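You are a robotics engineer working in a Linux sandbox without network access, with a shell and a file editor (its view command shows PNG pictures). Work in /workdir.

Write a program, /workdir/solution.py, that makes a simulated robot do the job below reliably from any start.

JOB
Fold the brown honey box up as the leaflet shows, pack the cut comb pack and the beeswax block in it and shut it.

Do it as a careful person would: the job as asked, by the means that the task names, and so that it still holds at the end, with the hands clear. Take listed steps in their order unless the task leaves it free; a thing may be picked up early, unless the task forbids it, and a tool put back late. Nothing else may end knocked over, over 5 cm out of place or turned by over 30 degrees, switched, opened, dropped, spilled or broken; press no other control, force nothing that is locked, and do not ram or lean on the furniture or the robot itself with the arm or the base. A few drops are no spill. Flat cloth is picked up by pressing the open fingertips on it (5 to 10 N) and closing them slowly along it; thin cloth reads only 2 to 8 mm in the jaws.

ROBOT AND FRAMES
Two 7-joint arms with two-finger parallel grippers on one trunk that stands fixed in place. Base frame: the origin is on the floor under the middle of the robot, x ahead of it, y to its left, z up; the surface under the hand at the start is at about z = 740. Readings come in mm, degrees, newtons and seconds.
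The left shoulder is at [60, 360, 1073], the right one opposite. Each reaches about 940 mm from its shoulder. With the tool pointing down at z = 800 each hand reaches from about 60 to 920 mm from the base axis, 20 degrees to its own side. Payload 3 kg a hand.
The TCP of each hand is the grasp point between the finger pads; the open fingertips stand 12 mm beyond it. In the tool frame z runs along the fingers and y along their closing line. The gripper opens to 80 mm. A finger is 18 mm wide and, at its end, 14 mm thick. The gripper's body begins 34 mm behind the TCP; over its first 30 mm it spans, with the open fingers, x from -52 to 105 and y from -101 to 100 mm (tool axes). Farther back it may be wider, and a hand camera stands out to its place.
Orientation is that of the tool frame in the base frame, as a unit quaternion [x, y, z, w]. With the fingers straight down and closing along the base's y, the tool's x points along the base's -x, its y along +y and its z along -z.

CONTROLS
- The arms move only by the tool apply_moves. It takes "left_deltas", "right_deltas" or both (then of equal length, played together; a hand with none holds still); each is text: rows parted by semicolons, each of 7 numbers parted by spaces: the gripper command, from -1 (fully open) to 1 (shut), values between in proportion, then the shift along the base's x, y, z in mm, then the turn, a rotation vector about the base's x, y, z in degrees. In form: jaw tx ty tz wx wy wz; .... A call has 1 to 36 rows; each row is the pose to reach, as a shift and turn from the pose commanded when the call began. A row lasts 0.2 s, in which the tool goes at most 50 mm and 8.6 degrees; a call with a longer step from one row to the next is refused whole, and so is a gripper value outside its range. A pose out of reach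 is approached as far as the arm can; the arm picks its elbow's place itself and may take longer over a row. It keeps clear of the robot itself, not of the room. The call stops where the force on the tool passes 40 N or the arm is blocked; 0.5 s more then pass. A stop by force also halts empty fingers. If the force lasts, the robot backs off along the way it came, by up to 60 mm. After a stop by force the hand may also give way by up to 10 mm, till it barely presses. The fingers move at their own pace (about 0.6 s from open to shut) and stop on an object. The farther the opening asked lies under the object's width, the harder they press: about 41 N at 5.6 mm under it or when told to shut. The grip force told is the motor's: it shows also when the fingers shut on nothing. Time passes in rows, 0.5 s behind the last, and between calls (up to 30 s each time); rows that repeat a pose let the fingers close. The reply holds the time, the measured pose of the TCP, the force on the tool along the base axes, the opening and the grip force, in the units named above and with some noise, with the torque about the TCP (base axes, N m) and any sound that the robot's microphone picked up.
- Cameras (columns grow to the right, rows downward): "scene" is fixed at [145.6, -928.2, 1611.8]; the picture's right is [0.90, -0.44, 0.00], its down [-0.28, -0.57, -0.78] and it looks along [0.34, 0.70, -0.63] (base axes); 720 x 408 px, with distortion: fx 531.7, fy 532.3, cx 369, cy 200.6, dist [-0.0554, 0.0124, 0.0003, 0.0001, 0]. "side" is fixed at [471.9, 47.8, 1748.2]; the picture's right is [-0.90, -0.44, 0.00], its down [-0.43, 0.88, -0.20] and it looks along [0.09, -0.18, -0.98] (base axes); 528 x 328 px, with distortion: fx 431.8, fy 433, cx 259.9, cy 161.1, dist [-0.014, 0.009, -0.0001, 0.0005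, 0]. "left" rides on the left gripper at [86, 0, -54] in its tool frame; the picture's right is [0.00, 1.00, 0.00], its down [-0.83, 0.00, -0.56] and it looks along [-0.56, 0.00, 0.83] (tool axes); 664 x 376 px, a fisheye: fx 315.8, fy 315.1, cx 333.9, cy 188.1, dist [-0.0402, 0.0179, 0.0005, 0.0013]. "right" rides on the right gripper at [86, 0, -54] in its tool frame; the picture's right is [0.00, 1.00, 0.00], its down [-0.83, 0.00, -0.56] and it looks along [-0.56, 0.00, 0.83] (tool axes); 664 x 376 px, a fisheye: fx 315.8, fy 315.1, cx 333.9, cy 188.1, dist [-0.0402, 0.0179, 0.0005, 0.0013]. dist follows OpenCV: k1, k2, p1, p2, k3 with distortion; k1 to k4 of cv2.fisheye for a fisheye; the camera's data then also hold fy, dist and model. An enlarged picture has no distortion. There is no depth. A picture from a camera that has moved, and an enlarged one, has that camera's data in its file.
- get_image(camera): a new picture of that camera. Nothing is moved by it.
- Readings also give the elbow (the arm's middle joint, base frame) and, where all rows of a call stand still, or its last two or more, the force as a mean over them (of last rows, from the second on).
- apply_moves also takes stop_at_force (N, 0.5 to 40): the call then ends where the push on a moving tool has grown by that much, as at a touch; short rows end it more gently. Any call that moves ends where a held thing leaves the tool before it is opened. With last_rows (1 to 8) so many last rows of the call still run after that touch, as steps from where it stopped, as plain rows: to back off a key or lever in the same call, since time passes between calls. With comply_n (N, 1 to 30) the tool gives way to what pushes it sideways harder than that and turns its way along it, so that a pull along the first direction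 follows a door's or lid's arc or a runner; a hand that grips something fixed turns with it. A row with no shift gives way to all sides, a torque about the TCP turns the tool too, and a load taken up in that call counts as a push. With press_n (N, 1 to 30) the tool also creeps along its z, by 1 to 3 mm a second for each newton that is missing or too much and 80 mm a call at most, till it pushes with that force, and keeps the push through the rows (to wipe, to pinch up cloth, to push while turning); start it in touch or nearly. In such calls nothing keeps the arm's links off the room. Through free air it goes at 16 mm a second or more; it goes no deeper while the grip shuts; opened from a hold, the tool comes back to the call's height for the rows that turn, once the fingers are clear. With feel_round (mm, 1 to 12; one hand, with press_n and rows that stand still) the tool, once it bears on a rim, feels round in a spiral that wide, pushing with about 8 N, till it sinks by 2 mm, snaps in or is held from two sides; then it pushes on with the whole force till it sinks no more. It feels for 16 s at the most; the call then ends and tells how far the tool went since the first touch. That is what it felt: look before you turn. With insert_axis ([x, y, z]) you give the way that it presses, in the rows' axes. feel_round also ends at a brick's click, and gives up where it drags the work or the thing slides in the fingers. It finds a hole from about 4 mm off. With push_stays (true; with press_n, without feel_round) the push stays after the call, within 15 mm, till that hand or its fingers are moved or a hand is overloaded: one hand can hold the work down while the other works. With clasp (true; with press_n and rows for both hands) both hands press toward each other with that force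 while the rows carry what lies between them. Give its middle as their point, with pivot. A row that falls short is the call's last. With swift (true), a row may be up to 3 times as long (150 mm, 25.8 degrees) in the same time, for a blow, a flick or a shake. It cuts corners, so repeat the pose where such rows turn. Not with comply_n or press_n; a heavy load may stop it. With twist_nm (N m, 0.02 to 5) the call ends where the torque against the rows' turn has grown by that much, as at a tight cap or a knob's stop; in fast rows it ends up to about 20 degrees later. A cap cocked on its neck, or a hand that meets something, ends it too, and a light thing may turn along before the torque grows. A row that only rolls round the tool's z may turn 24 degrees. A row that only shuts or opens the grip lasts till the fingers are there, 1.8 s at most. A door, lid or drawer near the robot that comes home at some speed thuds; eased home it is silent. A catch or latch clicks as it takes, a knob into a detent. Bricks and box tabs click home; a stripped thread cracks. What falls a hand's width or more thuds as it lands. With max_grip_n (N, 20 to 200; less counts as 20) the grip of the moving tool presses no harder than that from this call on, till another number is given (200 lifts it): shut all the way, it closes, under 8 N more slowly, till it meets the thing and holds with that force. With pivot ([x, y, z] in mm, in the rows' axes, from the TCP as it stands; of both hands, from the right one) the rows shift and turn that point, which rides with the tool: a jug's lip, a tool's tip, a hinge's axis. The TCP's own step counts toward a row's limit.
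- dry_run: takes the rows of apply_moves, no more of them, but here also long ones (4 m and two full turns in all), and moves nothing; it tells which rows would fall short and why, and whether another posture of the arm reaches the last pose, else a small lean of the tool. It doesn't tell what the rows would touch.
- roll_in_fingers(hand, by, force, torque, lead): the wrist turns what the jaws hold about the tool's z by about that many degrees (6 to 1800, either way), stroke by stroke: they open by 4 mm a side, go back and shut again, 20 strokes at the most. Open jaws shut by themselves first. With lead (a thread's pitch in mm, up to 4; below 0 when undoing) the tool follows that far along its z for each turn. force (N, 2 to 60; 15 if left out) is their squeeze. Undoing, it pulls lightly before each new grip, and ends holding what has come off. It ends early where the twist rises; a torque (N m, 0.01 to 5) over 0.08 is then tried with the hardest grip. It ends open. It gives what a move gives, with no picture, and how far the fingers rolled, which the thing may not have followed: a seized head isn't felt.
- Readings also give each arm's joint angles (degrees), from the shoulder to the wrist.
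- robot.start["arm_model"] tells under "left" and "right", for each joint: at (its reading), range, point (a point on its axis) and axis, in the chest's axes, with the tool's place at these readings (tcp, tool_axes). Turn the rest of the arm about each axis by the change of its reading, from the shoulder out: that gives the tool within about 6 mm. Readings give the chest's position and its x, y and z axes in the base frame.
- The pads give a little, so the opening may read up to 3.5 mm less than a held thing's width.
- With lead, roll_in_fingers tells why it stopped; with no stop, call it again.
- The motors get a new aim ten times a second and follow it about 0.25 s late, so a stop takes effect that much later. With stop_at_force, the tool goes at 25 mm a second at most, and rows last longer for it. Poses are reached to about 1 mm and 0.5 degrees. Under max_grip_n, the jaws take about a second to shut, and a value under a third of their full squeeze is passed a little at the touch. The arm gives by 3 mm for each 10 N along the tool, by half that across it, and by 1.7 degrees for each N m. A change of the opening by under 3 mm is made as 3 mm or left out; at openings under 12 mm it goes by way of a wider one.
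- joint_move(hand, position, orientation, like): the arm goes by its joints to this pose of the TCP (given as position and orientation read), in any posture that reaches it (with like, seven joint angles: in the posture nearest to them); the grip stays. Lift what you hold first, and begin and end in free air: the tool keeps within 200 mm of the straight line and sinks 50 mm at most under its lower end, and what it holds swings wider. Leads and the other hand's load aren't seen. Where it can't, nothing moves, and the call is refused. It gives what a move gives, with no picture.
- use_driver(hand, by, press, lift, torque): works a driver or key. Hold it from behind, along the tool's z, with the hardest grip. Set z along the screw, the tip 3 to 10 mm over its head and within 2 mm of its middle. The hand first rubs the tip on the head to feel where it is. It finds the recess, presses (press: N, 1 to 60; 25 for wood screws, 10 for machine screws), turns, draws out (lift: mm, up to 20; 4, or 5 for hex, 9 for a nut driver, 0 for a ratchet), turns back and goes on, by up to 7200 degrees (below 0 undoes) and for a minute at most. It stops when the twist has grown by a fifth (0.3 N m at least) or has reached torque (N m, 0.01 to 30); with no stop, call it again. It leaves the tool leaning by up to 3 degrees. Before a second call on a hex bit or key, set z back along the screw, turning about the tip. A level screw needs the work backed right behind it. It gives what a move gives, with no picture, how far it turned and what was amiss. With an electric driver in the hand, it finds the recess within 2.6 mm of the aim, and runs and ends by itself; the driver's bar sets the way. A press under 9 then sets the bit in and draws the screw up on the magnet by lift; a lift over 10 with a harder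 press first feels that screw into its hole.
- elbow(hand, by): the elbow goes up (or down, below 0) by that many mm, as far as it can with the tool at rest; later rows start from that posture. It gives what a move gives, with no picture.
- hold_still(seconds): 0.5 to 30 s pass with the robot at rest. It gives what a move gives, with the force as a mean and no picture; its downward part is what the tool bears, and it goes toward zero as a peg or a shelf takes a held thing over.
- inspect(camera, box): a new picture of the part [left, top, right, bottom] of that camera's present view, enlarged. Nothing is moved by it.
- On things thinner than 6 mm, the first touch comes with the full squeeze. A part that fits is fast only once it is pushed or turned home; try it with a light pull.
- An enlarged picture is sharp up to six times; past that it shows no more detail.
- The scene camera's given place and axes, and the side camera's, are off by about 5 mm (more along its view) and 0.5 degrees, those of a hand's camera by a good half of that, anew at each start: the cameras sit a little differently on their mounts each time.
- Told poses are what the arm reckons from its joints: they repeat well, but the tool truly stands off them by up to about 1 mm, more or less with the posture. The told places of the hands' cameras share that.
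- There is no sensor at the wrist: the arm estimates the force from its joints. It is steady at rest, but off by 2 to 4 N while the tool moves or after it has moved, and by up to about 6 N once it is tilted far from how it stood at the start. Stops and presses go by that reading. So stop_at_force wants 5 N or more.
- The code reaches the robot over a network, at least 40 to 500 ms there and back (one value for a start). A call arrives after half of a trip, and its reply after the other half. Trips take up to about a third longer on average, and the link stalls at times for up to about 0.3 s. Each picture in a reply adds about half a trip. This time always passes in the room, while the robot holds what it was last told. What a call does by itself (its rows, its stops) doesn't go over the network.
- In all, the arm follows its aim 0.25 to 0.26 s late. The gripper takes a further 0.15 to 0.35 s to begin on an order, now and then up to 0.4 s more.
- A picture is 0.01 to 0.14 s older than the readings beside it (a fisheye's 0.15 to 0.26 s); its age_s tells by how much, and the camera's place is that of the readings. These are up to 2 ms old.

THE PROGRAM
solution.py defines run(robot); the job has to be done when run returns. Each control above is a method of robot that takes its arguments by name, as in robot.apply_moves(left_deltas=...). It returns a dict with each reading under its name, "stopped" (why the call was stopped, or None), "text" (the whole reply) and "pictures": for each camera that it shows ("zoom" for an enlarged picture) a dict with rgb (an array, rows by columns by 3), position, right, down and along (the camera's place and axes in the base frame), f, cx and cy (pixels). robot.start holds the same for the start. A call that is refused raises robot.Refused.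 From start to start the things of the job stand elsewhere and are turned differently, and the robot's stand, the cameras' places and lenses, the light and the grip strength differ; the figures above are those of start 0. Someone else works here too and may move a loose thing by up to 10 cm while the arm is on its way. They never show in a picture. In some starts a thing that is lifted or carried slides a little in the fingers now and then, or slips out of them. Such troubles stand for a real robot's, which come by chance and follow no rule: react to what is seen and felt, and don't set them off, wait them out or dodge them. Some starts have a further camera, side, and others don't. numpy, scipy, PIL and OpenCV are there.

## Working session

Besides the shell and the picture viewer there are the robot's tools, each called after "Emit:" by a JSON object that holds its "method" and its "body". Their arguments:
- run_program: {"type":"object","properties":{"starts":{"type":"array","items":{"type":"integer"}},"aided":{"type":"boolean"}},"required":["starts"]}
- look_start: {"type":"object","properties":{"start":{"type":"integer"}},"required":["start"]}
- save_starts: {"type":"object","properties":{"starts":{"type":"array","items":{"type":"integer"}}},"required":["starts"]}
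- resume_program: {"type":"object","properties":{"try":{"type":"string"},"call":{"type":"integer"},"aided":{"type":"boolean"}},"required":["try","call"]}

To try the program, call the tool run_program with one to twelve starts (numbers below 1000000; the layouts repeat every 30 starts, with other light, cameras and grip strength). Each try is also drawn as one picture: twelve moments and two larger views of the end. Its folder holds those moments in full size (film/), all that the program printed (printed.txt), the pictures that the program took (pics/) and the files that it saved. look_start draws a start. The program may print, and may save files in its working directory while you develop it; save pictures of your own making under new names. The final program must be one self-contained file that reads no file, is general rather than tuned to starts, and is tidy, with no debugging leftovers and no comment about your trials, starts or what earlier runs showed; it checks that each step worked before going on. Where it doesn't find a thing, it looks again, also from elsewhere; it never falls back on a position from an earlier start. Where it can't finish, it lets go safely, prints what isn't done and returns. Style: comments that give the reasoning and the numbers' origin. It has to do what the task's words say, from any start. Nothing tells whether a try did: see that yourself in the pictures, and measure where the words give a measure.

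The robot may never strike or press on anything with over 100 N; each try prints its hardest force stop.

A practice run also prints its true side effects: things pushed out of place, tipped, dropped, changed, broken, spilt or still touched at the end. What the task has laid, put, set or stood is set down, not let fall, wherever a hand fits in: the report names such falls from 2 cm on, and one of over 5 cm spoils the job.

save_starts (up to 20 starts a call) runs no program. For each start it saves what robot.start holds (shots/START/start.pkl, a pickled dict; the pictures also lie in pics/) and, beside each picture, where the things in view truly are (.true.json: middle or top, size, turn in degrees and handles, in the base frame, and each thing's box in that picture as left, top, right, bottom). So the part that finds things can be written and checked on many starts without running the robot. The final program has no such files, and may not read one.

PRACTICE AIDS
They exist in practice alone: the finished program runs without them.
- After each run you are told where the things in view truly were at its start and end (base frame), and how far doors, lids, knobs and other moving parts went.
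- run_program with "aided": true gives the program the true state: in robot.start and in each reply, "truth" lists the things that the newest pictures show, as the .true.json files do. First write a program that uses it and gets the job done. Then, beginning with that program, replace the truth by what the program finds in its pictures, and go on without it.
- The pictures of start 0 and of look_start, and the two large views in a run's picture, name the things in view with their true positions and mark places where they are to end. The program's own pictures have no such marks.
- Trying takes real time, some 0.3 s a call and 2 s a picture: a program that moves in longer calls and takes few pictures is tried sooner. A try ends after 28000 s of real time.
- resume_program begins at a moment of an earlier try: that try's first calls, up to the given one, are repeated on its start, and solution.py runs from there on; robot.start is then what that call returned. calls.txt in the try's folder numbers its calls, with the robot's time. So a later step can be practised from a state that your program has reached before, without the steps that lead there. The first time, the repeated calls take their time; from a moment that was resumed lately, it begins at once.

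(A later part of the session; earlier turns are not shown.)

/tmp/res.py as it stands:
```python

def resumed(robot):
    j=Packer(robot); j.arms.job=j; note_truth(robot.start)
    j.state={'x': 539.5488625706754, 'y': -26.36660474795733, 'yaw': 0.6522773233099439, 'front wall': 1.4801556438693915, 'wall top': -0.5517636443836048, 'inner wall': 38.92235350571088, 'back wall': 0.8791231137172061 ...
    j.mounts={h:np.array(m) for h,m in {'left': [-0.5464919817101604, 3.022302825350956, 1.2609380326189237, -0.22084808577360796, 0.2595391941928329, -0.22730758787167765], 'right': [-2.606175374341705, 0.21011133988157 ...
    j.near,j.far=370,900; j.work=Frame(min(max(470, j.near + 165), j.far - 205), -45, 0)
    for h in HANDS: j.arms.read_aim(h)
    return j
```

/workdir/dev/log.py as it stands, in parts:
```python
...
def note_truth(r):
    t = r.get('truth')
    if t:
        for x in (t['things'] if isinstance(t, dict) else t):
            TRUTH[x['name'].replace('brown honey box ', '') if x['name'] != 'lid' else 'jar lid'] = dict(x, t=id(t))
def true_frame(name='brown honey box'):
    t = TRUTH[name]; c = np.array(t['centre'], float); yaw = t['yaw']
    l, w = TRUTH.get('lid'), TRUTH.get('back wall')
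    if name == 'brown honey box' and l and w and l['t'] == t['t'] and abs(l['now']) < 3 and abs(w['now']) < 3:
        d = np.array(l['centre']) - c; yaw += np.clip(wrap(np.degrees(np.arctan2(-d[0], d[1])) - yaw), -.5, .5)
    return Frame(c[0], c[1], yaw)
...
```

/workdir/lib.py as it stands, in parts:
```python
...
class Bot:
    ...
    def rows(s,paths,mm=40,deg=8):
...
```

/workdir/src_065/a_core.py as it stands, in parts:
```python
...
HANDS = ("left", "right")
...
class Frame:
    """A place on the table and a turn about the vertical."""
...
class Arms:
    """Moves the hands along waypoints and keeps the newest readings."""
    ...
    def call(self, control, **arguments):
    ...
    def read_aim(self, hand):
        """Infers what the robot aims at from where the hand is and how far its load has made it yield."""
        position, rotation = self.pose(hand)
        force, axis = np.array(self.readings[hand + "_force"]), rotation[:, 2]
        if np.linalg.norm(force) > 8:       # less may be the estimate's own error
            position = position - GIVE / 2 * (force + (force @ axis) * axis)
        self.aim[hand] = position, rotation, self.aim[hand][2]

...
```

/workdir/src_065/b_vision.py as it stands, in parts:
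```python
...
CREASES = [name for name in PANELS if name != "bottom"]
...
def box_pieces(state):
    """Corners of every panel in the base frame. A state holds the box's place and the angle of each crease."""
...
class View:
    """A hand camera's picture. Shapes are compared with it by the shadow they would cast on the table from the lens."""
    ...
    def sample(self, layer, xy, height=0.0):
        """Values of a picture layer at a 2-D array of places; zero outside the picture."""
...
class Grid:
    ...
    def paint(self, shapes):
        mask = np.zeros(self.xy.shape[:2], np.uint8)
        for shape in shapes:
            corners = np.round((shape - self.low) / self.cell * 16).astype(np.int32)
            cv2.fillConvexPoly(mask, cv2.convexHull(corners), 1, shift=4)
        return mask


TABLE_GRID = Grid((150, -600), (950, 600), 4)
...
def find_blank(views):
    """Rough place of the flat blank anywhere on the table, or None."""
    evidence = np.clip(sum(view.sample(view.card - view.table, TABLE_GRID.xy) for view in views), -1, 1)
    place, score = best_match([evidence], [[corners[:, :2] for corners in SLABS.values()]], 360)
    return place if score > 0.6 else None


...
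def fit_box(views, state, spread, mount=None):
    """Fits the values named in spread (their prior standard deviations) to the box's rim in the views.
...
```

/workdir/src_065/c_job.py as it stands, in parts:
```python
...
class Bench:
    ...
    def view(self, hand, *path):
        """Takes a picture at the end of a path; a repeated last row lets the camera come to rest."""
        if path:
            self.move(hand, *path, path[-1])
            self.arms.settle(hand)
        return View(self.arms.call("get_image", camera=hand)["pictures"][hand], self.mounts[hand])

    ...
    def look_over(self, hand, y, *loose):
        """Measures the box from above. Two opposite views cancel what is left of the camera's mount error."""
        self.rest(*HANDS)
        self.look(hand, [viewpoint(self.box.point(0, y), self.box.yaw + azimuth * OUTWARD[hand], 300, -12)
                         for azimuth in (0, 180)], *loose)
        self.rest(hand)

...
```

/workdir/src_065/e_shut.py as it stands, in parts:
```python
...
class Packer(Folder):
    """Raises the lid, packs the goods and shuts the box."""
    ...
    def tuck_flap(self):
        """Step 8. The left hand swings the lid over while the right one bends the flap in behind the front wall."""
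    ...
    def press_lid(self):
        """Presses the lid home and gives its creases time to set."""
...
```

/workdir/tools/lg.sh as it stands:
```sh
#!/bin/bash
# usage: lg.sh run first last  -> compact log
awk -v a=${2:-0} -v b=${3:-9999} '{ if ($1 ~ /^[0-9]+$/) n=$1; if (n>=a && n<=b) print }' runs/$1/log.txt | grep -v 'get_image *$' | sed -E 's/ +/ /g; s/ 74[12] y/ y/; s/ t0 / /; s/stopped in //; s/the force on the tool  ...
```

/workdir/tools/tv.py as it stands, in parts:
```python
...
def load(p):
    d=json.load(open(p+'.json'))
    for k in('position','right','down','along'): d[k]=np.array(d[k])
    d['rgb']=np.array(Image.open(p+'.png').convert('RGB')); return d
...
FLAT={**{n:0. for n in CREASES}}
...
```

View /tmp/m63.png

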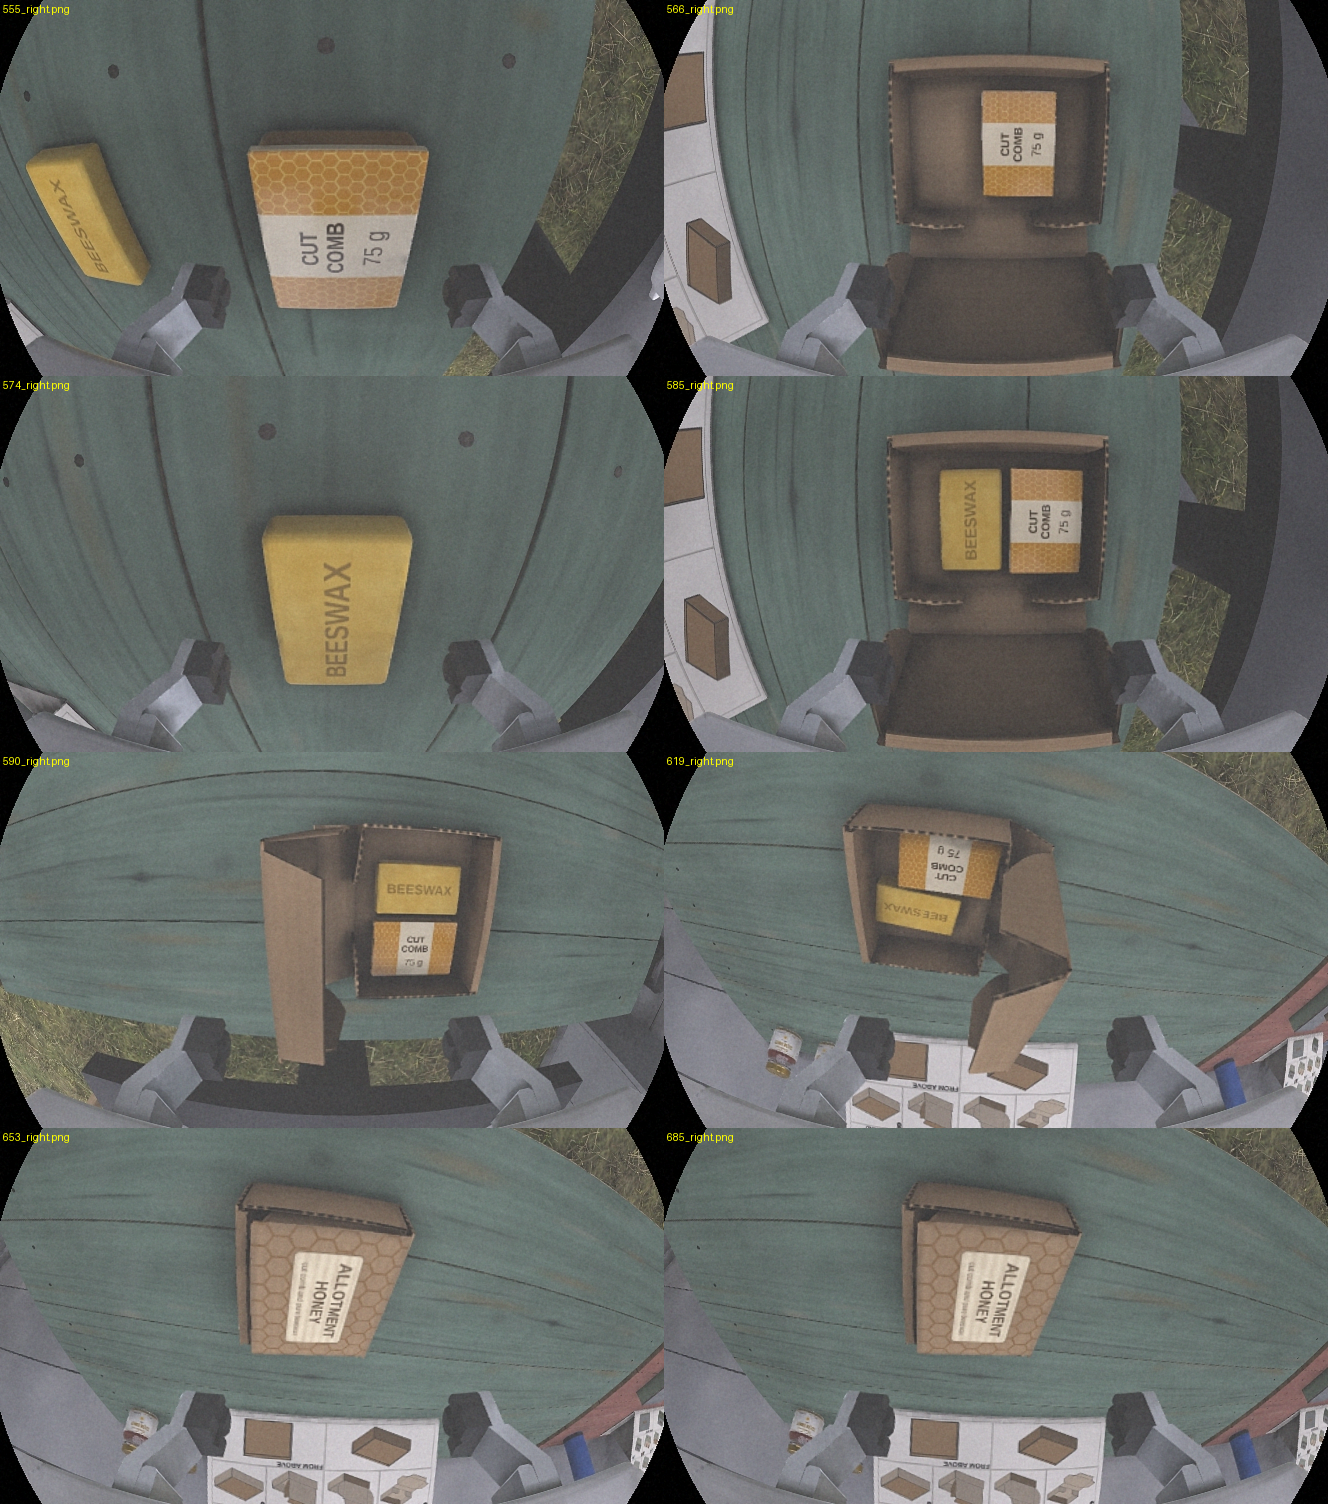

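```bash
cd /workdir; sed -n 535,560p runs/065_start63/calls.txt | tr '\n' ';'; cat tools/rect.py | head -20; sed -n 1,30p tools/t_far.py; ls runs/065_start63/film; ls runs/065_start63/pics/*.png | head -16 | xargs -n1 basename | tr '\n' ' '; tools/lg.sh 061_start57 500 560 210 | grep -A40 -m1 push_lid | tail -32
```

```text
535 1182.3 s get_image;536 1188.8 s apply_moves;537 1190.3 s joint_move;538 1192.2 s apply_moves;539 1195.0 s apply_moves;540 1197.3 s apply_moves;541 1199.4 s hold_still;542 1201.3 s apply_moves;543 1203.1 s apply_moves;544 1210.6 s apply_moves;545 1213.8 s apply_moves;546 1216.1 s apply_moves;547 1217.5 s apply_moves;548 1224.0 s apply_moves;549 1228.6 s apply_moves;550 1231.5 s apply_moves;551 1233.1 s apply_moves;552 1234.3 s apply_moves;553 1245.0 s hold_still;554 1246.6 s apply_moves;555 1248.3 s apply_moves;556 1251.5 s apply_moves;557 1255.3 s apply_moves;558 1255.5 s get_image;559 1258.6 s apply_moves;560 1258.8 s get_image;import sys,json; sys.path.insert(0,'.')
from lib import *
from PIL import Image
def load(p):
    d=json.load(open(p+'.json')); 
    for k in('position','right','down','along'): d[k]=np.array(d[k])
    d['rgb']=np.array(Image.open(p+'.png').convert('RGB')); return d
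if __name__=='__main__':
    c=np.array([481.3,-60.8,743]); yaw=np.radians(-89.7)
    ex=np.array([np.cos(yaw),np.sin(yaw),0]); ey=np.array([-np.sin(yaw),np.cos(yaw),0])
    S=4
    X,Y=np.meshgrid(np.arange(-130*S,130*S)/S,np.arange(-170*S,265*S)/S)
    P=c+X[...,None]*ex+Y[...,None]*ey
    out=np.zeros(X.shape+(3,),np.uint8)
    for n,(a,b) in {'003':(-200,-80),'004':(-80,110),'005':(110,300)}.items():
        pic=load(f'runs/004_start5/pics/{n}_zoom'); uv=project(pic,P).astype(np.float32)
        im=cv2.remap(pic['rgb'],uv[...,0],uv[...,1],cv2.INTER_CUBIC); m=(Y>=a)&(Y<b); out[m]=im[m]
    f=out.astype(float); m=((f[...,0]-f[...,1])>12).astype(np.uint8)
    cs,_=cv2.findContours(m,cv2.RETR_LIST,cv2.CHAIN_APPROX_NONE)
    for k in cs:
exec(open('/workdir/tools/tv.py').read()); exec(open('/workdir/src/c_job.py').read())
import re
for run in sys.argv[1:]:
    pp=runpics(run); tt=truths(run); pp=pp[-len(tt):]
    seen=[View(load(p),np.zeros(6)) for p in pp[:8]]
    x, y = np.moveaxis(TABLE_GRID.xy, -1, 0)
    green = np.max([view.sample(view.table, TABLE_GRID.xy) for view in seen], axis=0) > 0.5
    solid = cv2.morphologyEx(green.astype(np.uint8), cv2.MORPH_OPEN, np.ones((11, 11)))
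    near = x[0, np.argmax(solid[np.abs(y[:, 0]) < 400].mean(0) > 0.4)]
    b=find_blank(seen[:2]); known=TABLE_GRID.paint([q[:,:2] for q in box_pieces({**FLAT,**b})])>0
    foreign = cv2.morphologyEx((~green & ~known).astype(np.uint8), cv2.MORPH_OPEN, np.ones((15, 15))) > 0
    far = np.min(x[foreign & (x > near + 300) & (np.abs(y) < 220)], initial=900)
    b=find_blank(seen[:2]); c=tt[1][3]['brown honey box']
    print(run[-10:],near,far,re.search(r'near far (\S+) (\S+)',open(run+'/log.txt').read()).groups(), 'work',min(max(470,near+165),far-205),[(t[3]['leaflet']['centre'],t[3]['leaflet']['yaw']) for t in tt if 'leaflet' in t[3]][:1])
00_0s.png
01_35s.png
02_91s.png
03_134s.png
04_221s.png
05_321s.png
06_500s.png
07_687s.png
08_848s.png
09_995s.png
10_1233s.png
11_1436s.png
000_left.png 000_right.png 000_scene.png 000_side.png 002_left.png 003_right.png 007_left.png 010_left.png 012_left.png 018_right.png 020_right.png 023_right.png 028_left.png 029_right.png 033_right.png 043_right.png 501 1095.4 push_lid:1233 box 477 -53 y0.0 L(2.1 207.6 84.2)(2.1 207.6 84.2) g0.0 f20.9 F(1 0 -2) RF16 
502 1097.2 push_lid:1234 box 477 -53 y0.0 L(1.9 151.8 84.8)(1.9 151.8 84.8) g0.0 f21.1 F(1 0 -2) RF15 fw=89 
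503 1105.0 push_lid:1235 box 478 -54 y0.0 t1 L(-0.4 17.4 84.5)(-0.4 17.4 84.5) g0.0 f21.0 F(2 3 -2) RF14 lbe=90 fw=90 l=49 bw=91 rbe=90 
504 1105.9 push_lid:1235 box 478 -54 y0.0 t1 L(-0.3 14.1 82.4)(-0.3 14.1 82.4) g0.0 f20.7 F(2 4 0) RF14 l=53 
505 1109.1 tuck_flap:1353 box 478 -55 y-1.0 R(20.2 -89.7 57.3)(-19.4 -90.0 57.2) g39.6 f0.1 F(0 -0 2) fw=89 
506 1111.3 tuck_flap:1354 box 478 -55 y-1.0 R(20.7 -93.9 87.9)(-18.9 -94.1 87.9) g39.6 f0.0 F(-0 -0 1) 
507 1112.8 tuck_flap:1356 box 478 -55 y-1.0 L(-0.8 10.9 75.5)(-0.8 10.9 75.5) g0.0 f21.4 F(0 1 1) l=61 
508 1119.2 tuck_flap:1358 box 478 -55 y-1.0 R(20.2 -51.6 67.5)(-19.4 -51.8 67.4) g39.6 f0.1 F(0 -3 2) lf=108 l=62 bw=89 
509 1123.0 tuck_flap:1360 box 478 -55 y-1.0 L(-0.4 4.9 64.9)(-0.4 4.9 64.9) g0.0 f21.0 F(2 2 1) R(19.8 -56.3 50.2)(-19.8 -56.5 50.1) g39.6 f0.0 F(-0 -2 2) lf=107 l=75 bw=90 
510 1125.8 tuck_flap:1362 box 478 -55 y-1.0 R(20.2 -85.8 54.0)(-19.4 -86.0 53.9) g39.6 f0.1 F(-1 1 1) lf=98 
511 1127.5 tuck_flap:1363 box 478 -55 y-1.0 R(20.3 -116.7 105.1)(-19.3 -116.9 105.0) g39.6 f0.1 F(-0 -0 1) 
512 1128.7 press_lid:1368 box 478 -56 y-1.0 L(-0.6 3.3 59.6)(-0.6 3.3 59.6) g0.0 f21.2 F(2 1 1) lf=97 l=80 bw=91 
513 1129.7 press_lid:1368 box 478 -56 y-1.0 L(-0.2 2.2 56.3)(-0.2 2.2 56.3) g0.0 f21.2 F(1 1 -0) lf=95 l=84 bw=90 
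514 1130.7 press_lid:1368 box 478 -56 y-1.0 L(-0.1 1.1 53.0)(-0.1 1.1 53.0) g0.0 f21.0 F(2 1 0) lf=92 l=88 
515 1131.7 press_lid:1368 box 478 -56 y-1.0 L(-0.3 1.2 50.6)(-0.3 1.2 50.6) g0.0 f20.9 F(1 1 1) lf=90 l=90 
516 1132.8 press_lid:1368 box 478 -56 y-1.0 L(-0.1 1.1 48.3)(-0.1 1.1 48.3) g0.0 f21.1 F(1 -1 4) lf=87 l=93 
517 1143.4 press_lid:1371 box 478 -56 y-1.0 hold_still rs=90 ls=90 
518 1145.0 press_lid:1372 box 478 -56 y-1.0 L(0.2 0.7 56.4)(0.2 0.7 56.4) g0.0 f21.5 F(1 1 -2) lbe=89 lf=86 bw=87 rbe=89 
519 1146.6 press_lid:1373 box 478 -56 y-1.0 L(-0.6 40.8 116.3)(-0.6 40.8 116.3) g0.0 f21.2 F(2 -0 -2) 
520 1149.6 rest:526 box 478 -56 y-1.0 L(-64.9 385.5 229.9)(-64.9 385.5 229.9) g0.0 f21.6 F(1 0 0) R(-33.0 -274.6 230.2)(-72.6 -275.4 230.2) g39.6 f0.0 F(-1 0 0) [ 36 -30 -33 158 -21 49 -69] [ 20 -26 -16 159 -10
521 1151.1 rest:533 box 478 -56 y-1.0 joint_move [ 14 -26 -9 159 -5 46 -81] [ 20 -26 -16 159 -10 47 -78]
522 1152.3 recheck:1383 box 478 -56 y-1.0 L(-67.2 505.1 229.9)(-67.2 505.1 229.9) g0.0 f20.6 F(-1 0 -0) 
523 1154.9 view:517 box 478 -56 y-1.0 R(38.9 20.8 204.8)(-40.7 19.8 204.8) g79.6 f0.0 F(0 1 0) 
525 1158.2 view:517 box 478 -56 y-1.0 R(-74.4 -31.2 186.8)(-88.8 47.0 186.9) g79.6 f0.0 F(1 2 1) 
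 SEE 479.4 -54.5 y-0.7 err(1.4 1.5 0.3) fw=87/89 wt=85/86 iw=92/93 bw=90/87 l=89/93 lf=87/86 rs=90/90 rfe=84/90 rbe=82/89 rlw=91/90 ls=90/90 lfe=84/90 lbe=82/89 llw=96/95 ag 0.87 0.91 True
527 1162.7 rest:526 box 478 -56 y-1.0 L(-64.8 384.9 229.8)(-64.8 384.9 229.8) g0.0 f21.6 F(-0 1 -0) R(-13.4 -274.1 230.0)(-93.0 -275.6 229.8) g79.6 f0.1 F(0 1 1) [ 14 -26 -10 159 -6 47 -81] [ 32 -29 -29 159 -18
```

```bash
cd /workdir; cat tools/tv.py | head -30; cat > tools/mkresume2.py <<'EOF'
"""usage: mkresume2.py RUN  -> dev code that rebuilds the job for a clean (unlogged) run: mounts from its survey pictures, state from truth"""
import sys,glob
exec(open('/workdir/tools/tv.py').read()); exec(open('/workdir/src/c_job.py').read())
run='/workdir/runs/'+sys.argv[1]
pp=[p[:-4] for p in sorted(glob.glob(run+'/pics/*.png')) if not p.split('/')[-1].startswith('000')][:8]
views=[View(load(p),np.zeros(6)) for p in pp]
state={**FLAT,**find_blank(views[:2])}; mounts={}
for hand,first,three in (('left',views[0],views[2:5]),('right',views[1],views[5:8])):
    state,mounts[hand],ag=fit_box(three+[first],state,{"x":15,"y":15,"yaw":5},np.zeros(6))
x, y = np.moveaxis(TABLE_GRID.xy, -1, 0)
green = np.max([view.sample(view.table, TABLE_GRID.xy) for view in views], axis=0) > 0.5
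solid = cv2.morphologyEx(green.astype(np.uint8), cv2.MORPH_OPEN, np.ones((11, 11)))
near = x[0, np.argmax(solid[np.abs(y[:, 0]) < 400].mean(0) > 0.4)]
covered = ~green & (TABLE_GRID.paint([piece[:, :2] for piece in box_pieces(state)]) == 0)
bulky = cv2.morphologyEx(covered.astype(np.uint8), cv2.MORPH_OPEN, np.ones((15, 15))) > 0
far = np.min(x[bulky & (x > near + 300) & (np.abs(y) < 220)], initial=900)
print('''
def resumed(robot):
    j=Packer(robot); j.arms.job=j; note_truth(robot.start)
    j.mounts={h:np.array(m) for h,m in %r.items()}
    j.near,j.far=%s,%s; j.work=Frame(min(max(470, j.near + 165), j.far - 205), -45, 0)
    for h in HANDS: j.arms.read_aim(h)
    for c in ('scene','left','right'): j.arms.call('get_image',camera=c)
    B=true_frame(); j.state.update(x=B.origin[0],y=B.origin[1],yaw=B.yaw)
    for n in CREASES: j.state[n]=TRUTH.get(TN[n],{}).get('now',89)
    return j
'''%({h:[round(float(v),3) for v in m] for h,m in mounts.items()},near,far))
EOF
python3 tools/mkresume2.py 065_start63 | tee /tmp/res.py
cat > exp/e37.py <<'EOF'
def run(robot):
    j=resumed(robot)
    _mb=j.arms.move_both
    try:
        j.look_over("right", 80, "back wall", "lid")
        print({k:round(v,1) for k,v in j.state.items()})
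        _send=Arms.send
        def send(s,rows,laden,options):
            n=len(next(iter(rows.values())))
            for i in range(0,n,6): _send(s,{h:r[i:i+6] for h,r in rows.items()},laden,options)
        Arms.send=send
        j.tuck_flap(); j.arms.call('get_image',camera='scene'); j.arms.call('get_image',camera='right'); j.press_lid()
    except Trouble as e: print(e)
EOF
./mkd /tmp/res.py exp/e37.py
```

```text
import sys,json,glob,pickle,time,numpy as np,cv2
from PIL import Image
exec(open('/workdir/src/a_core.py').read()+open('/workdir/src/b_vision.py').read())
np.set_printoptions(precision=1,suppress=True,linewidth=200)
def load(p):
    d=json.load(open(p+'.json'))
    for k in('position','right','down','along'): d[k]=np.array(d[k])
    d['rgb']=np.array(Image.open(p+'.png').convert('RGB')); return d
def truths(run):
    f=open(run+'/truth.pkl','rb'); out=[]
    try:
        while 1: out.append(pickle.load(f))
    except EOFError: return out
def runpics(run): return [p[:-4] for p in sorted(glob.glob(run+'/pics/*.png')) if '/000_' not in p]
FLAT={**{n:0. for n in CREASES}}
def pix(view,xy):
    H,W=view.table.shape; U,V=np.meshgrid(np.arange(W,dtype=np.float32),np.arange(H,dtype=np.float32))
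    return np.c_[view.sample(U,xy[None])[0],view.sample(V,xy[None])[0]]
def draw(view,state,S=2):
    im=cv2.resize(view.picture['rgb'],None,fx=S,fy=S,interpolation=cv2.INTER_CUBIC); P=box_pieces(state)
    w,n=outline(view,P)
    for u,v in pix(view,view.cast(w@np.vstack(P))): cv2.circle(im,(int((u+.5)*S),int((v+.5)*S)),1,(255,0,255),-1)
    w,n,r,_=find_edges(view,P,2.5)
    if len(r):
        for u,v in pix(view,view.cast(view.position+r@view.axes.T)): cv2.circle(im,(int((u+.5)*S),int((v+.5)*S)),1,(0,255,255),-1)
    return im

def resumed(robot):
    j=Packer(robot); j.arms.job=j; note_truth(robot.start)
    j.mounts={h:np.array(m) for h,m in {'left': [2.748, 2.64, 1.85, -0.098, 0.069, -0.209], 'right': [-1.382, 3.225, -4.499, -0.107, 0.288, -0.142]}.items()}
    j.near,j.far=322,806; j.work=Frame(min(max(470, j.near + 165), j.far - 205), -45, 0)
    for h in HANDS: j.arms.read_aim(h)
    for c in ('scene','left','right'): j.arms.call('get_image',camera=c)
    B=true_frame(); j.state.update(x=B.origin[0],y=B.origin[1],yaw=B.yaw)
    for n in CREASES: j.state[n]=TRUTH.get(TN[n],{}).get('now',89)
    return j
```

Emit:
{"method": "resume_program", "body": {"try": "065_start63", "call": 537, "aided": true}}

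```text
start 63: the program ran to its end; ended at 1280 s after 51 calls; force stops 1, the hardest at 40 N; side effects: none; picture: runs/066_start63/film.png
truly, at the start (base frame, mm): brown honey box middle [538.0, 86.0, 741.0], turned -99.0 degrees; cut comb pack middle [525.0, 249.0, 750.0], turned -168.0 degrees; brown honey box inside top [539.0, 86.0, 743.0], turned -99.0 degrees; beeswax block middle [471.0, -151.0, 748.0], turned -34.0 degrees; brown honey box left side middle [553.0, 183.0, 741.0], turned to 0.0 degrees (shut 90.0, open 0.0); brown honey box left back ear middle [635.0, 170.0, 741.0], turned to 0.0 degrees (shut 90.0, open 0.0); brown honey box left front ear middle [469.0, 197.0, 741.0], turned to -0.0 degrees (shut 90.0, open 0.0); brown honey box right side middle [522.0, -11.0, 741.0], turned to 0.0 degrees (shut 90.0, open 0.0); brown honey box left lid wing middle [714.0, 147.0, 741.0], turned to 0.0 degrees (shut 90.0, open 0.0); brown honey box right back ear middle [603.0, -24.0, 741.0], turned to 0.0 degrees (shut 90.0, open 0.0); brown honey box back wall middle [620.0, 73.0, 741.0], turned to -0.0 degrees (shut 90.0, open 0.0); brown honey box front wall middle [455.0, 100.0, 741.0], turned to -0.0 degrees (shut 90.0, open 0.0); brown honey box right front ear middle [438.0, 3.0, 741.0], turned to -0.0 degrees (shut 90.0, open 0.0); brown honey box wall top middle [431.0, 104.0, 741.0], turned to -0.0 degrees (shut 90.0, open 0.0); brown honey box inner wall middle [407.0, 108.0, 741.0], turned to 0.0 degrees (shut 90.0, open 0.0); brown honey box lid middle [697.0, 60.0, 741.0], turned to -0.0 degrees (shut 90.0, open 0.0)
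truly, at the end (base frame, mm): brown honey box middle [493.0, -95.0, 741.0], turned 1.0 degrees; cut comb pack middle [457.0, -85.0, 753.0], turned -91.0 degrees; brown honey box inside top [493.0, -94.0, 743.0], turned 1.0 degrees; beeswax block middle [514.0, -105.0, 751.0], turned -95.0 degrees; brown honey box lid flap middle [493.0, -155.0, 791.0], turned to 53.3 degrees (shut 90.0, open 0.0); brown honey box wall top middle [493.0, -154.0, 785.0], turned to 84.7 degrees (shut 90.0, open 0.0); brown honey box front wall middle [494.0, -157.0, 763.0], turned to 89.3 degrees (shut 90.0, open 0.0); brown honey box inner wall middle [493.0, -150.0, 764.0], turned to 94.3 degrees (shut 90.0, open 0.0); brown honey box lid middle [493.0, -87.0, 794.0], turned to 84.4 degrees (shut 90.0, open 0.0); brown honey box back wall middle [492.0, -32.0, 763.0], turned to 86.1 degrees (shut 90.0, open 0.0); brown honey box left front ear middle [444.0, -154.0, 763.0], turned to 89.5 degrees (shut 90.0, open 0.0); brown honey box right front ear middle [542.0, -153.0, 762.0], turned to 89.6 degrees (shut 90.0, open 0.0); brown honey box left back ear middle [440.0, -37.0, 763.0], turned to 89.2 degrees (shut 90.0, open 0.0); brown honey box right back ear middle [544.0, -36.0, 762.0], turned to 89.4 degrees (shut 90.0, open 0.0); brown honey box left lid wing middle [421.0, -93.0, 779.0], turned to 91.4 degrees (shut 90.0, open 0.0); brown honey box right lid wing middle [565.0, -91.0, 779.0], turned to 89.3 degrees (shut 90.0, open 0.0)
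truly, parts that move: brown honey box left side turns from 90 (shut) to 0 (open) degrees: 0 at the start, 0 to 147.7 on the way, 88.9 at the end; brown honey box left back ear turns from 90 (shut) to 0 (open) degrees: 0 at the start, -26.9 to 144.9 on the way, 89.2 at the end; brown honey box left front ear turns from 90 (shut) to 0 (open) degrees: -0 at the start, -26.4 to 146.2 on the way, 89.5 at the end; brown honey box right side turns from 90 (shut) to 0 (open) degrees: 0 at the start, 0 to 147.8 on the way, 91.8 at the end; brown honey box left lid wing turns from 90 (shut) to 0 (open) degrees: 0 at the start, 0 to 159.3 on the way, 91.4 at the end; brown honey box right back ear turns from 90 (shut) to 0 (open) degrees: 0 at the start, -27 to 145.3 on the way, 89.4 at the end; brown honey box back wall turns from 90 (shut) to 0 (open) degrees: -0 at the start, -1.3 to 87.4 on the way, 86.1 at the end; brown honey box front wall turns from 90 (shut) to 0 (open) degrees: -0 at the start, -0.1 to 95.9 on the way, 89.3 at the end
{'x': np.float64(490.6), 'y': np.float64(-61.8), 'yaw': np.float64(1.5), 'front wall': np.float64(88.0), 'wall top': np.float64(84.8), 'inner wall': np.float64(94.2), 'back wall': np.float64(35.4), 'lid': np.float64(44.2), 'flap': np.float64(69.8), 'right side': np.float64(89.7), 'right front ear': np.float64(89.5), 'right back ear': np.float64(89.1), 'right wing': np.float64(84.4), 'left side': np.float64(88.9), 'left front ear': np.float64(89.5), 'left back ear': np.float64(89.0), 'left wing': np.float64(89.5)}
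```

```bash
cd /workdir; tools/lg.sh 066_start63 1 60 240
```

```text
 1 1190.3 resumed:1514 box 491 -63 y2.0 get_image wt=85 lfe=90 fw=89 iw=94 rfe=90 lf=71 l=45 ls=89 
 4 1194.3 view:516 box 491 -63 y2.0 R(12.3 119.7 204.6)(12.6 40.1 204.7) g79.6 f0.1 F(-1 -2 -0) rlw=85 llw=92 rbe=84 bw=34 lbe=85 rs=89 
 6 1199.2 view:516 box 491 -63 y2.0 R(6.0 42.7 204.4)(-25.8 115.7 204.5) g79.6 f0.0 F(1 0 -0) 
 7 1200.6 view:516 box 491 -63 y2.0 R(-11.9 39.9 204.5)(-12.2 119.5 204.6) g79.6 f0.0 F(0 -1 -0) 
 SEE 490.6 -61.8 y1.5 err(-0.3 1.2 -0.5) fw=88/89 wt=85/85 iw=94/94 bw=35/34 l=44/45 lf=70/71 rs=90/89 rfe=90/90 rbe=89/84 rlw=84/85 ls=89/89 lfe=90/90 lbe=89/85 llw=89/92 ag 0.90 0.90 True
 9 1205.3 rest:525 box 491 -63 y2.0 R(-45.1 -385.4 230.1)(-124.7 -383.1 230.3) g79.6 f0.0 F(-1 -2 1) [ -5 -24 -10 157 -6 46 -100] [ 18 -28 -33 157 -20 49 -89]
 10 1206.8 rest:532 box 491 -63 y2.0 joint_move [ -5 -24 -10 157 -6 46 -100] [ -5 -24 -10 157 -5 46 -100]
 11 1208.7 push_lid:1237 box 491 -63 y2.0 L(0.7 299.8 155.9)(0.7 299.8 155.9) g0.0 f31.7 F(1 1 1) 
 12 1210.5 hold_front:1199 box 491 -63 y2.0 R(-8.6 -162.7 147.0)(-48.1 -161.8 146.9) g39.5 f0.1 F(-0 -0 0) 
 13 1212.2 hold_front:1199 box 491 -63 y2.0 R(18.9 -52.3 58.0)(-20.6 -52.2 57.9) g39.5 f0.0 F(-2 -0 0) 
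 14 1214.0 hold_front:1200 box 491 -63 y2.0 R(19.4 -52.0 51.7)(-20.2 -51.8 51.6) g39.6 f0.3 F(-2 0 4) 
 15 1215.1 hold_front:1200 box 491 -63 y2.0 R(19.3 -52.0 51.4)(-20.3 -51.8 51.5) g39.6 f0.5 F(-4 -0 10) 
 16 1217.2 hold_front:1201 box 491 -63 y2.0 RF10 hold_still 
 17 1219.2 push_lid:1240 box 491 -63 y2.0 L(0.6 186.5 82.4)(0.6 186.5 82.4) g0.0 f32.0 F(4 -1 0) RF10 
 18 1221.0 push_lid:1241 box 491 -63 y2.0 L(0.2 130.5 83.1)(0.2 130.5 83.1) g0.0 f32.0 F(3 -1 2) RF10 
 19 1222.9 push_lid:1242 box 491 -63 y2.0 L(-0.1 107.6 86.4)(-0.1 107.6 86.4) g0.0 f31.7 F(4 0 2) RF10 l=48 bw=38 
 20 1224.7 push_lid:1242 box 491 -63 y2.0 L(-0.5 88.8 73.1)(-0.5 88.8 73.1) g0.0 f31.5 F(4 -0 1) RF10 l=56 rbe=85 bw=45 
 21 1226.6 push_lid:1242 box 491 -63 y2.0 L(-0.3 68.7 77.6)(-0.3 68.7 77.6) g0.0 f31.8 F(3 -0 1) RF10 l=63 rbe=86 bw=55 lbe=86 
 22 1228.4 push_lid:1242 box 491 -63 743 y2.0 t1 L(-0.0 50.5 86.3)(-0.0 50.5 86.3) g0.0 f32.3 F(4 3 3) RF10 fw=90 l=65 rlw=84 rbe=92 bw=61 lbe=87 
 23 1230.3 push_lid:1242 box 493 -66 747 y1.0 t5 L(-0.4 38.4 92.1)(-0.4 38.4 92.1) g0.0 f31.9 F(3 12 9) RF10 fw=91 l=63 rlw=83 rbe=111 bw=67 lbe=88 
 24 1231.9 push_lid:1242 box 492 -95 y1.0 L(-1.0 45.6 86.0)(-1.0 45.6 86.0) g0.0 f31.8 F(1 4 12) fw=89 l=64 rlw=84 bw=66 lbe=87 
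 25 1233.8 tuck_flap:1360 box 492 -95 y1.0 LF9 R(19.5 -30.9 57.2)(-20.0 -31.4 57.1) g39.5 f0.1 F(-1 -1 -2) l=63 rbe=115 lbe=88 
 26 1235.6 tuck_flap:1360 box 492 -95 y1.0 LF8 R(19.7 -54.7 57.7)(-19.8 -55.1 57.6) g39.5 f0.0 F(-0 -2 -3) rbe=116 bw=67 
 27 1236.5 tuck_flap:1360 box 492 -95 y1.0 LF8 R(19.8 -58.2 57.5)(-19.7 -58.6 57.4) g39.5 f0.0 F(-0 -1 -2) 
 28 1238.3 tuck_flap:1361 box 492 -95 y1.0 LF8 R(20.1 -61.8 80.1)(-19.4 -62.0 80.1) g39.5 f0.1 F(0 -0 -2) rlw=83 rbe=117 
 29 1239.4 tuck_flap:1361 box 492 -95 y1.0 R(19.8 -63.2 87.8)(-19.7 -63.4 87.7) g39.5 f0.0 F(0 -0 -3) 
 30 1240.8 tuck_flap:1363 box 493 -96 y1.0 L(-1.7 44.4 83.5)(-1.7 44.4 83.5) g0.0 f32.0 F(-0 7 19) rbe=121 bw=68 
 31 1242.7 tuck_flap:1365 box 493 -96 y1.0 LF19 R(18.9 -50.3 87.4)(-20.6 -50.6 87.4) g39.5 f0.1 F(-1 -1 -1) l=62 rbe=124 bw=69 
 32 1244.5 tuck_flap:1365 box 493 -97 y1.0 LF18 R(18.2 -38.6 87.2)(-21.3 -38.9 87.2) g39.5 f0.0 F(-1 -1 -1) rlw=82 rbe=125 bw=70 
 33 1246.4 tuck_flap:1365 box 493 -97 y1.0 LF17 R(18.0 -33.0 77.7)(-21.5 -33.3 77.7) g39.5 f0.0 F(-1 -0 -1) rlw=83 
 34 1248.2 tuck_flap:1365 box 493 -97 y1.0 LF16 R(18.4 -25.7 70.8)(-21.1 -26.0 70.8) g39.5 f0.0 F(-1 -0 -0) l=61 
 35 1249.9 tuck_flap:1365 box 493 -97 y1.0 LF15 R(18.3 -18.3 67.5)(-21.2 -18.6 67.5) g39.5 f0.1 F(-0 -0 -1) bw=71 
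 36 1251.7 tuck_flap:1367 box 493 -97 y1.0 L(-1.1 42.4 81.6)(-1.1 42.4 81.6) g0.0 f31.6 F(1 5 21) R(17.7 -20.9 60.1)(-21.8 -21.2 59.9) g39.5 f0.1 F(0 -1 0) lf=78 rlw=84 bw=72 
 37 1253.6 tuck_flap:1367 box 493 -97 y1.0 L(-1.0 39.7 80.8)(-1.0 39.7 80.8) g0.0 f32.3 F(-0 5 27) R(18.1 -21.8 52.1)(-21.4 -22.3 52.2) g39.5 f0.1 F(-0 -2 0) lf=87 rlw=89 bw=73 
 38 1255.2 tuck_flap:1367 box 493 -97 y1.0 L(-0.6 37.8 79.5)(-0.6 37.8 79.5) g0.0 f31.8 F(-2 7 36) R(18.2 -22.8 50.4)(-21.3 -23.0 50.3) g39.5 f0.1 F(-1 -2 0) lf=89 rlw=92 bw=75 
 39 1257.0 tuck_flap:1369 box 493 -97 y0.0 LF31 R(18.9 -38.5 52.5)(-20.6 -39.6 52.6) g39.5 f0.0 F(0 0 -0) lf=72 l=60 rlw=94 rbe=124 bw=76 
 40 1258.7 tuck_flap:1369 box 493 -98 y0.0 LF24 R(19.4 -51.5 54.1)(-20.1 -52.6 54.2) g39.5 f0.1 F(1 0 -0) l=61 rlw=98 rbe=119 bw=78 
 41 1260.3 tuck_flap:1370 box 493 -98 y0.0 LF16 R(20.1 -81.5 105.3)(-19.4 -82.6 105.4) g39.5 f0.1 F(0 0 -2) l=62 rlw=101 rbe=113 bw=80 lbe=89 rs=92 
 42 1260.3 run:1530 box 493 -98 y0.0 LF16 get_image rbe=112 
 43 1260.3 run:1530 box 493 -98 y0.0 LF16 get_image l=63 
 44 1262.0 press_lid:1375 box 493 -98 y0.0 L(-1.2 34.8 67.2)(-1.2 34.8 67.2) g0.0 f32.1 F(4 -1 18) l=66 rlw=102 rbe=109 bw=83 
 45 1263.1 press_lid:1375 box 493 -95 y1.0 L(-2.1 31.4 57.8)(-2.1 31.4 57.8) g0.0 f32.3 F(2 -1 5) lf=66 l=81 rlw=94 llw=91 rbe=89 bw=86 
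 46 1264.1 press_lid:1375 box 493 -95 y1.0 L(-2.4 30.5 55.9)(-2.4 30.5 55.9) g0.0 f31.8 F(2 -0 8) lf=54 l=84 rlw=89 
 47 1265.2 press_lid:1375 box 493 -95 y1.0 L(-2.1 29.9 54.3)(-2.1 29.9 54.3) g0.0 f31.5 F(2 0 11) lf=43 l=87 bw=87 
 48 1266.2 press_lid:1375 box 493 -95 y1.0 L(-2.2 29.7 53.4)(-2.2 29.7 53.4) g0.0 f31.4 F(1 1 15) lf=38 l=88 
 49 1276.9 press_lid:1378 box 493 -95 y1.0 LF15 hold_still lf=34 
 50 1278.7 press_lid:1379 box 493 -95 y1.0 L(-2.6 31.1 56.4)(-2.6 31.1 56.4) g0.0 f32.1 F(2 -1 2) lf=53 l=84 bw=86 
 51 1280.3 press_lid:1380 box 493 -95 y1.0 L(-3.1 71.3 116.0)(-3.1 71.3 116.0) g0.0 f31.8 F(4 0 0) 
```

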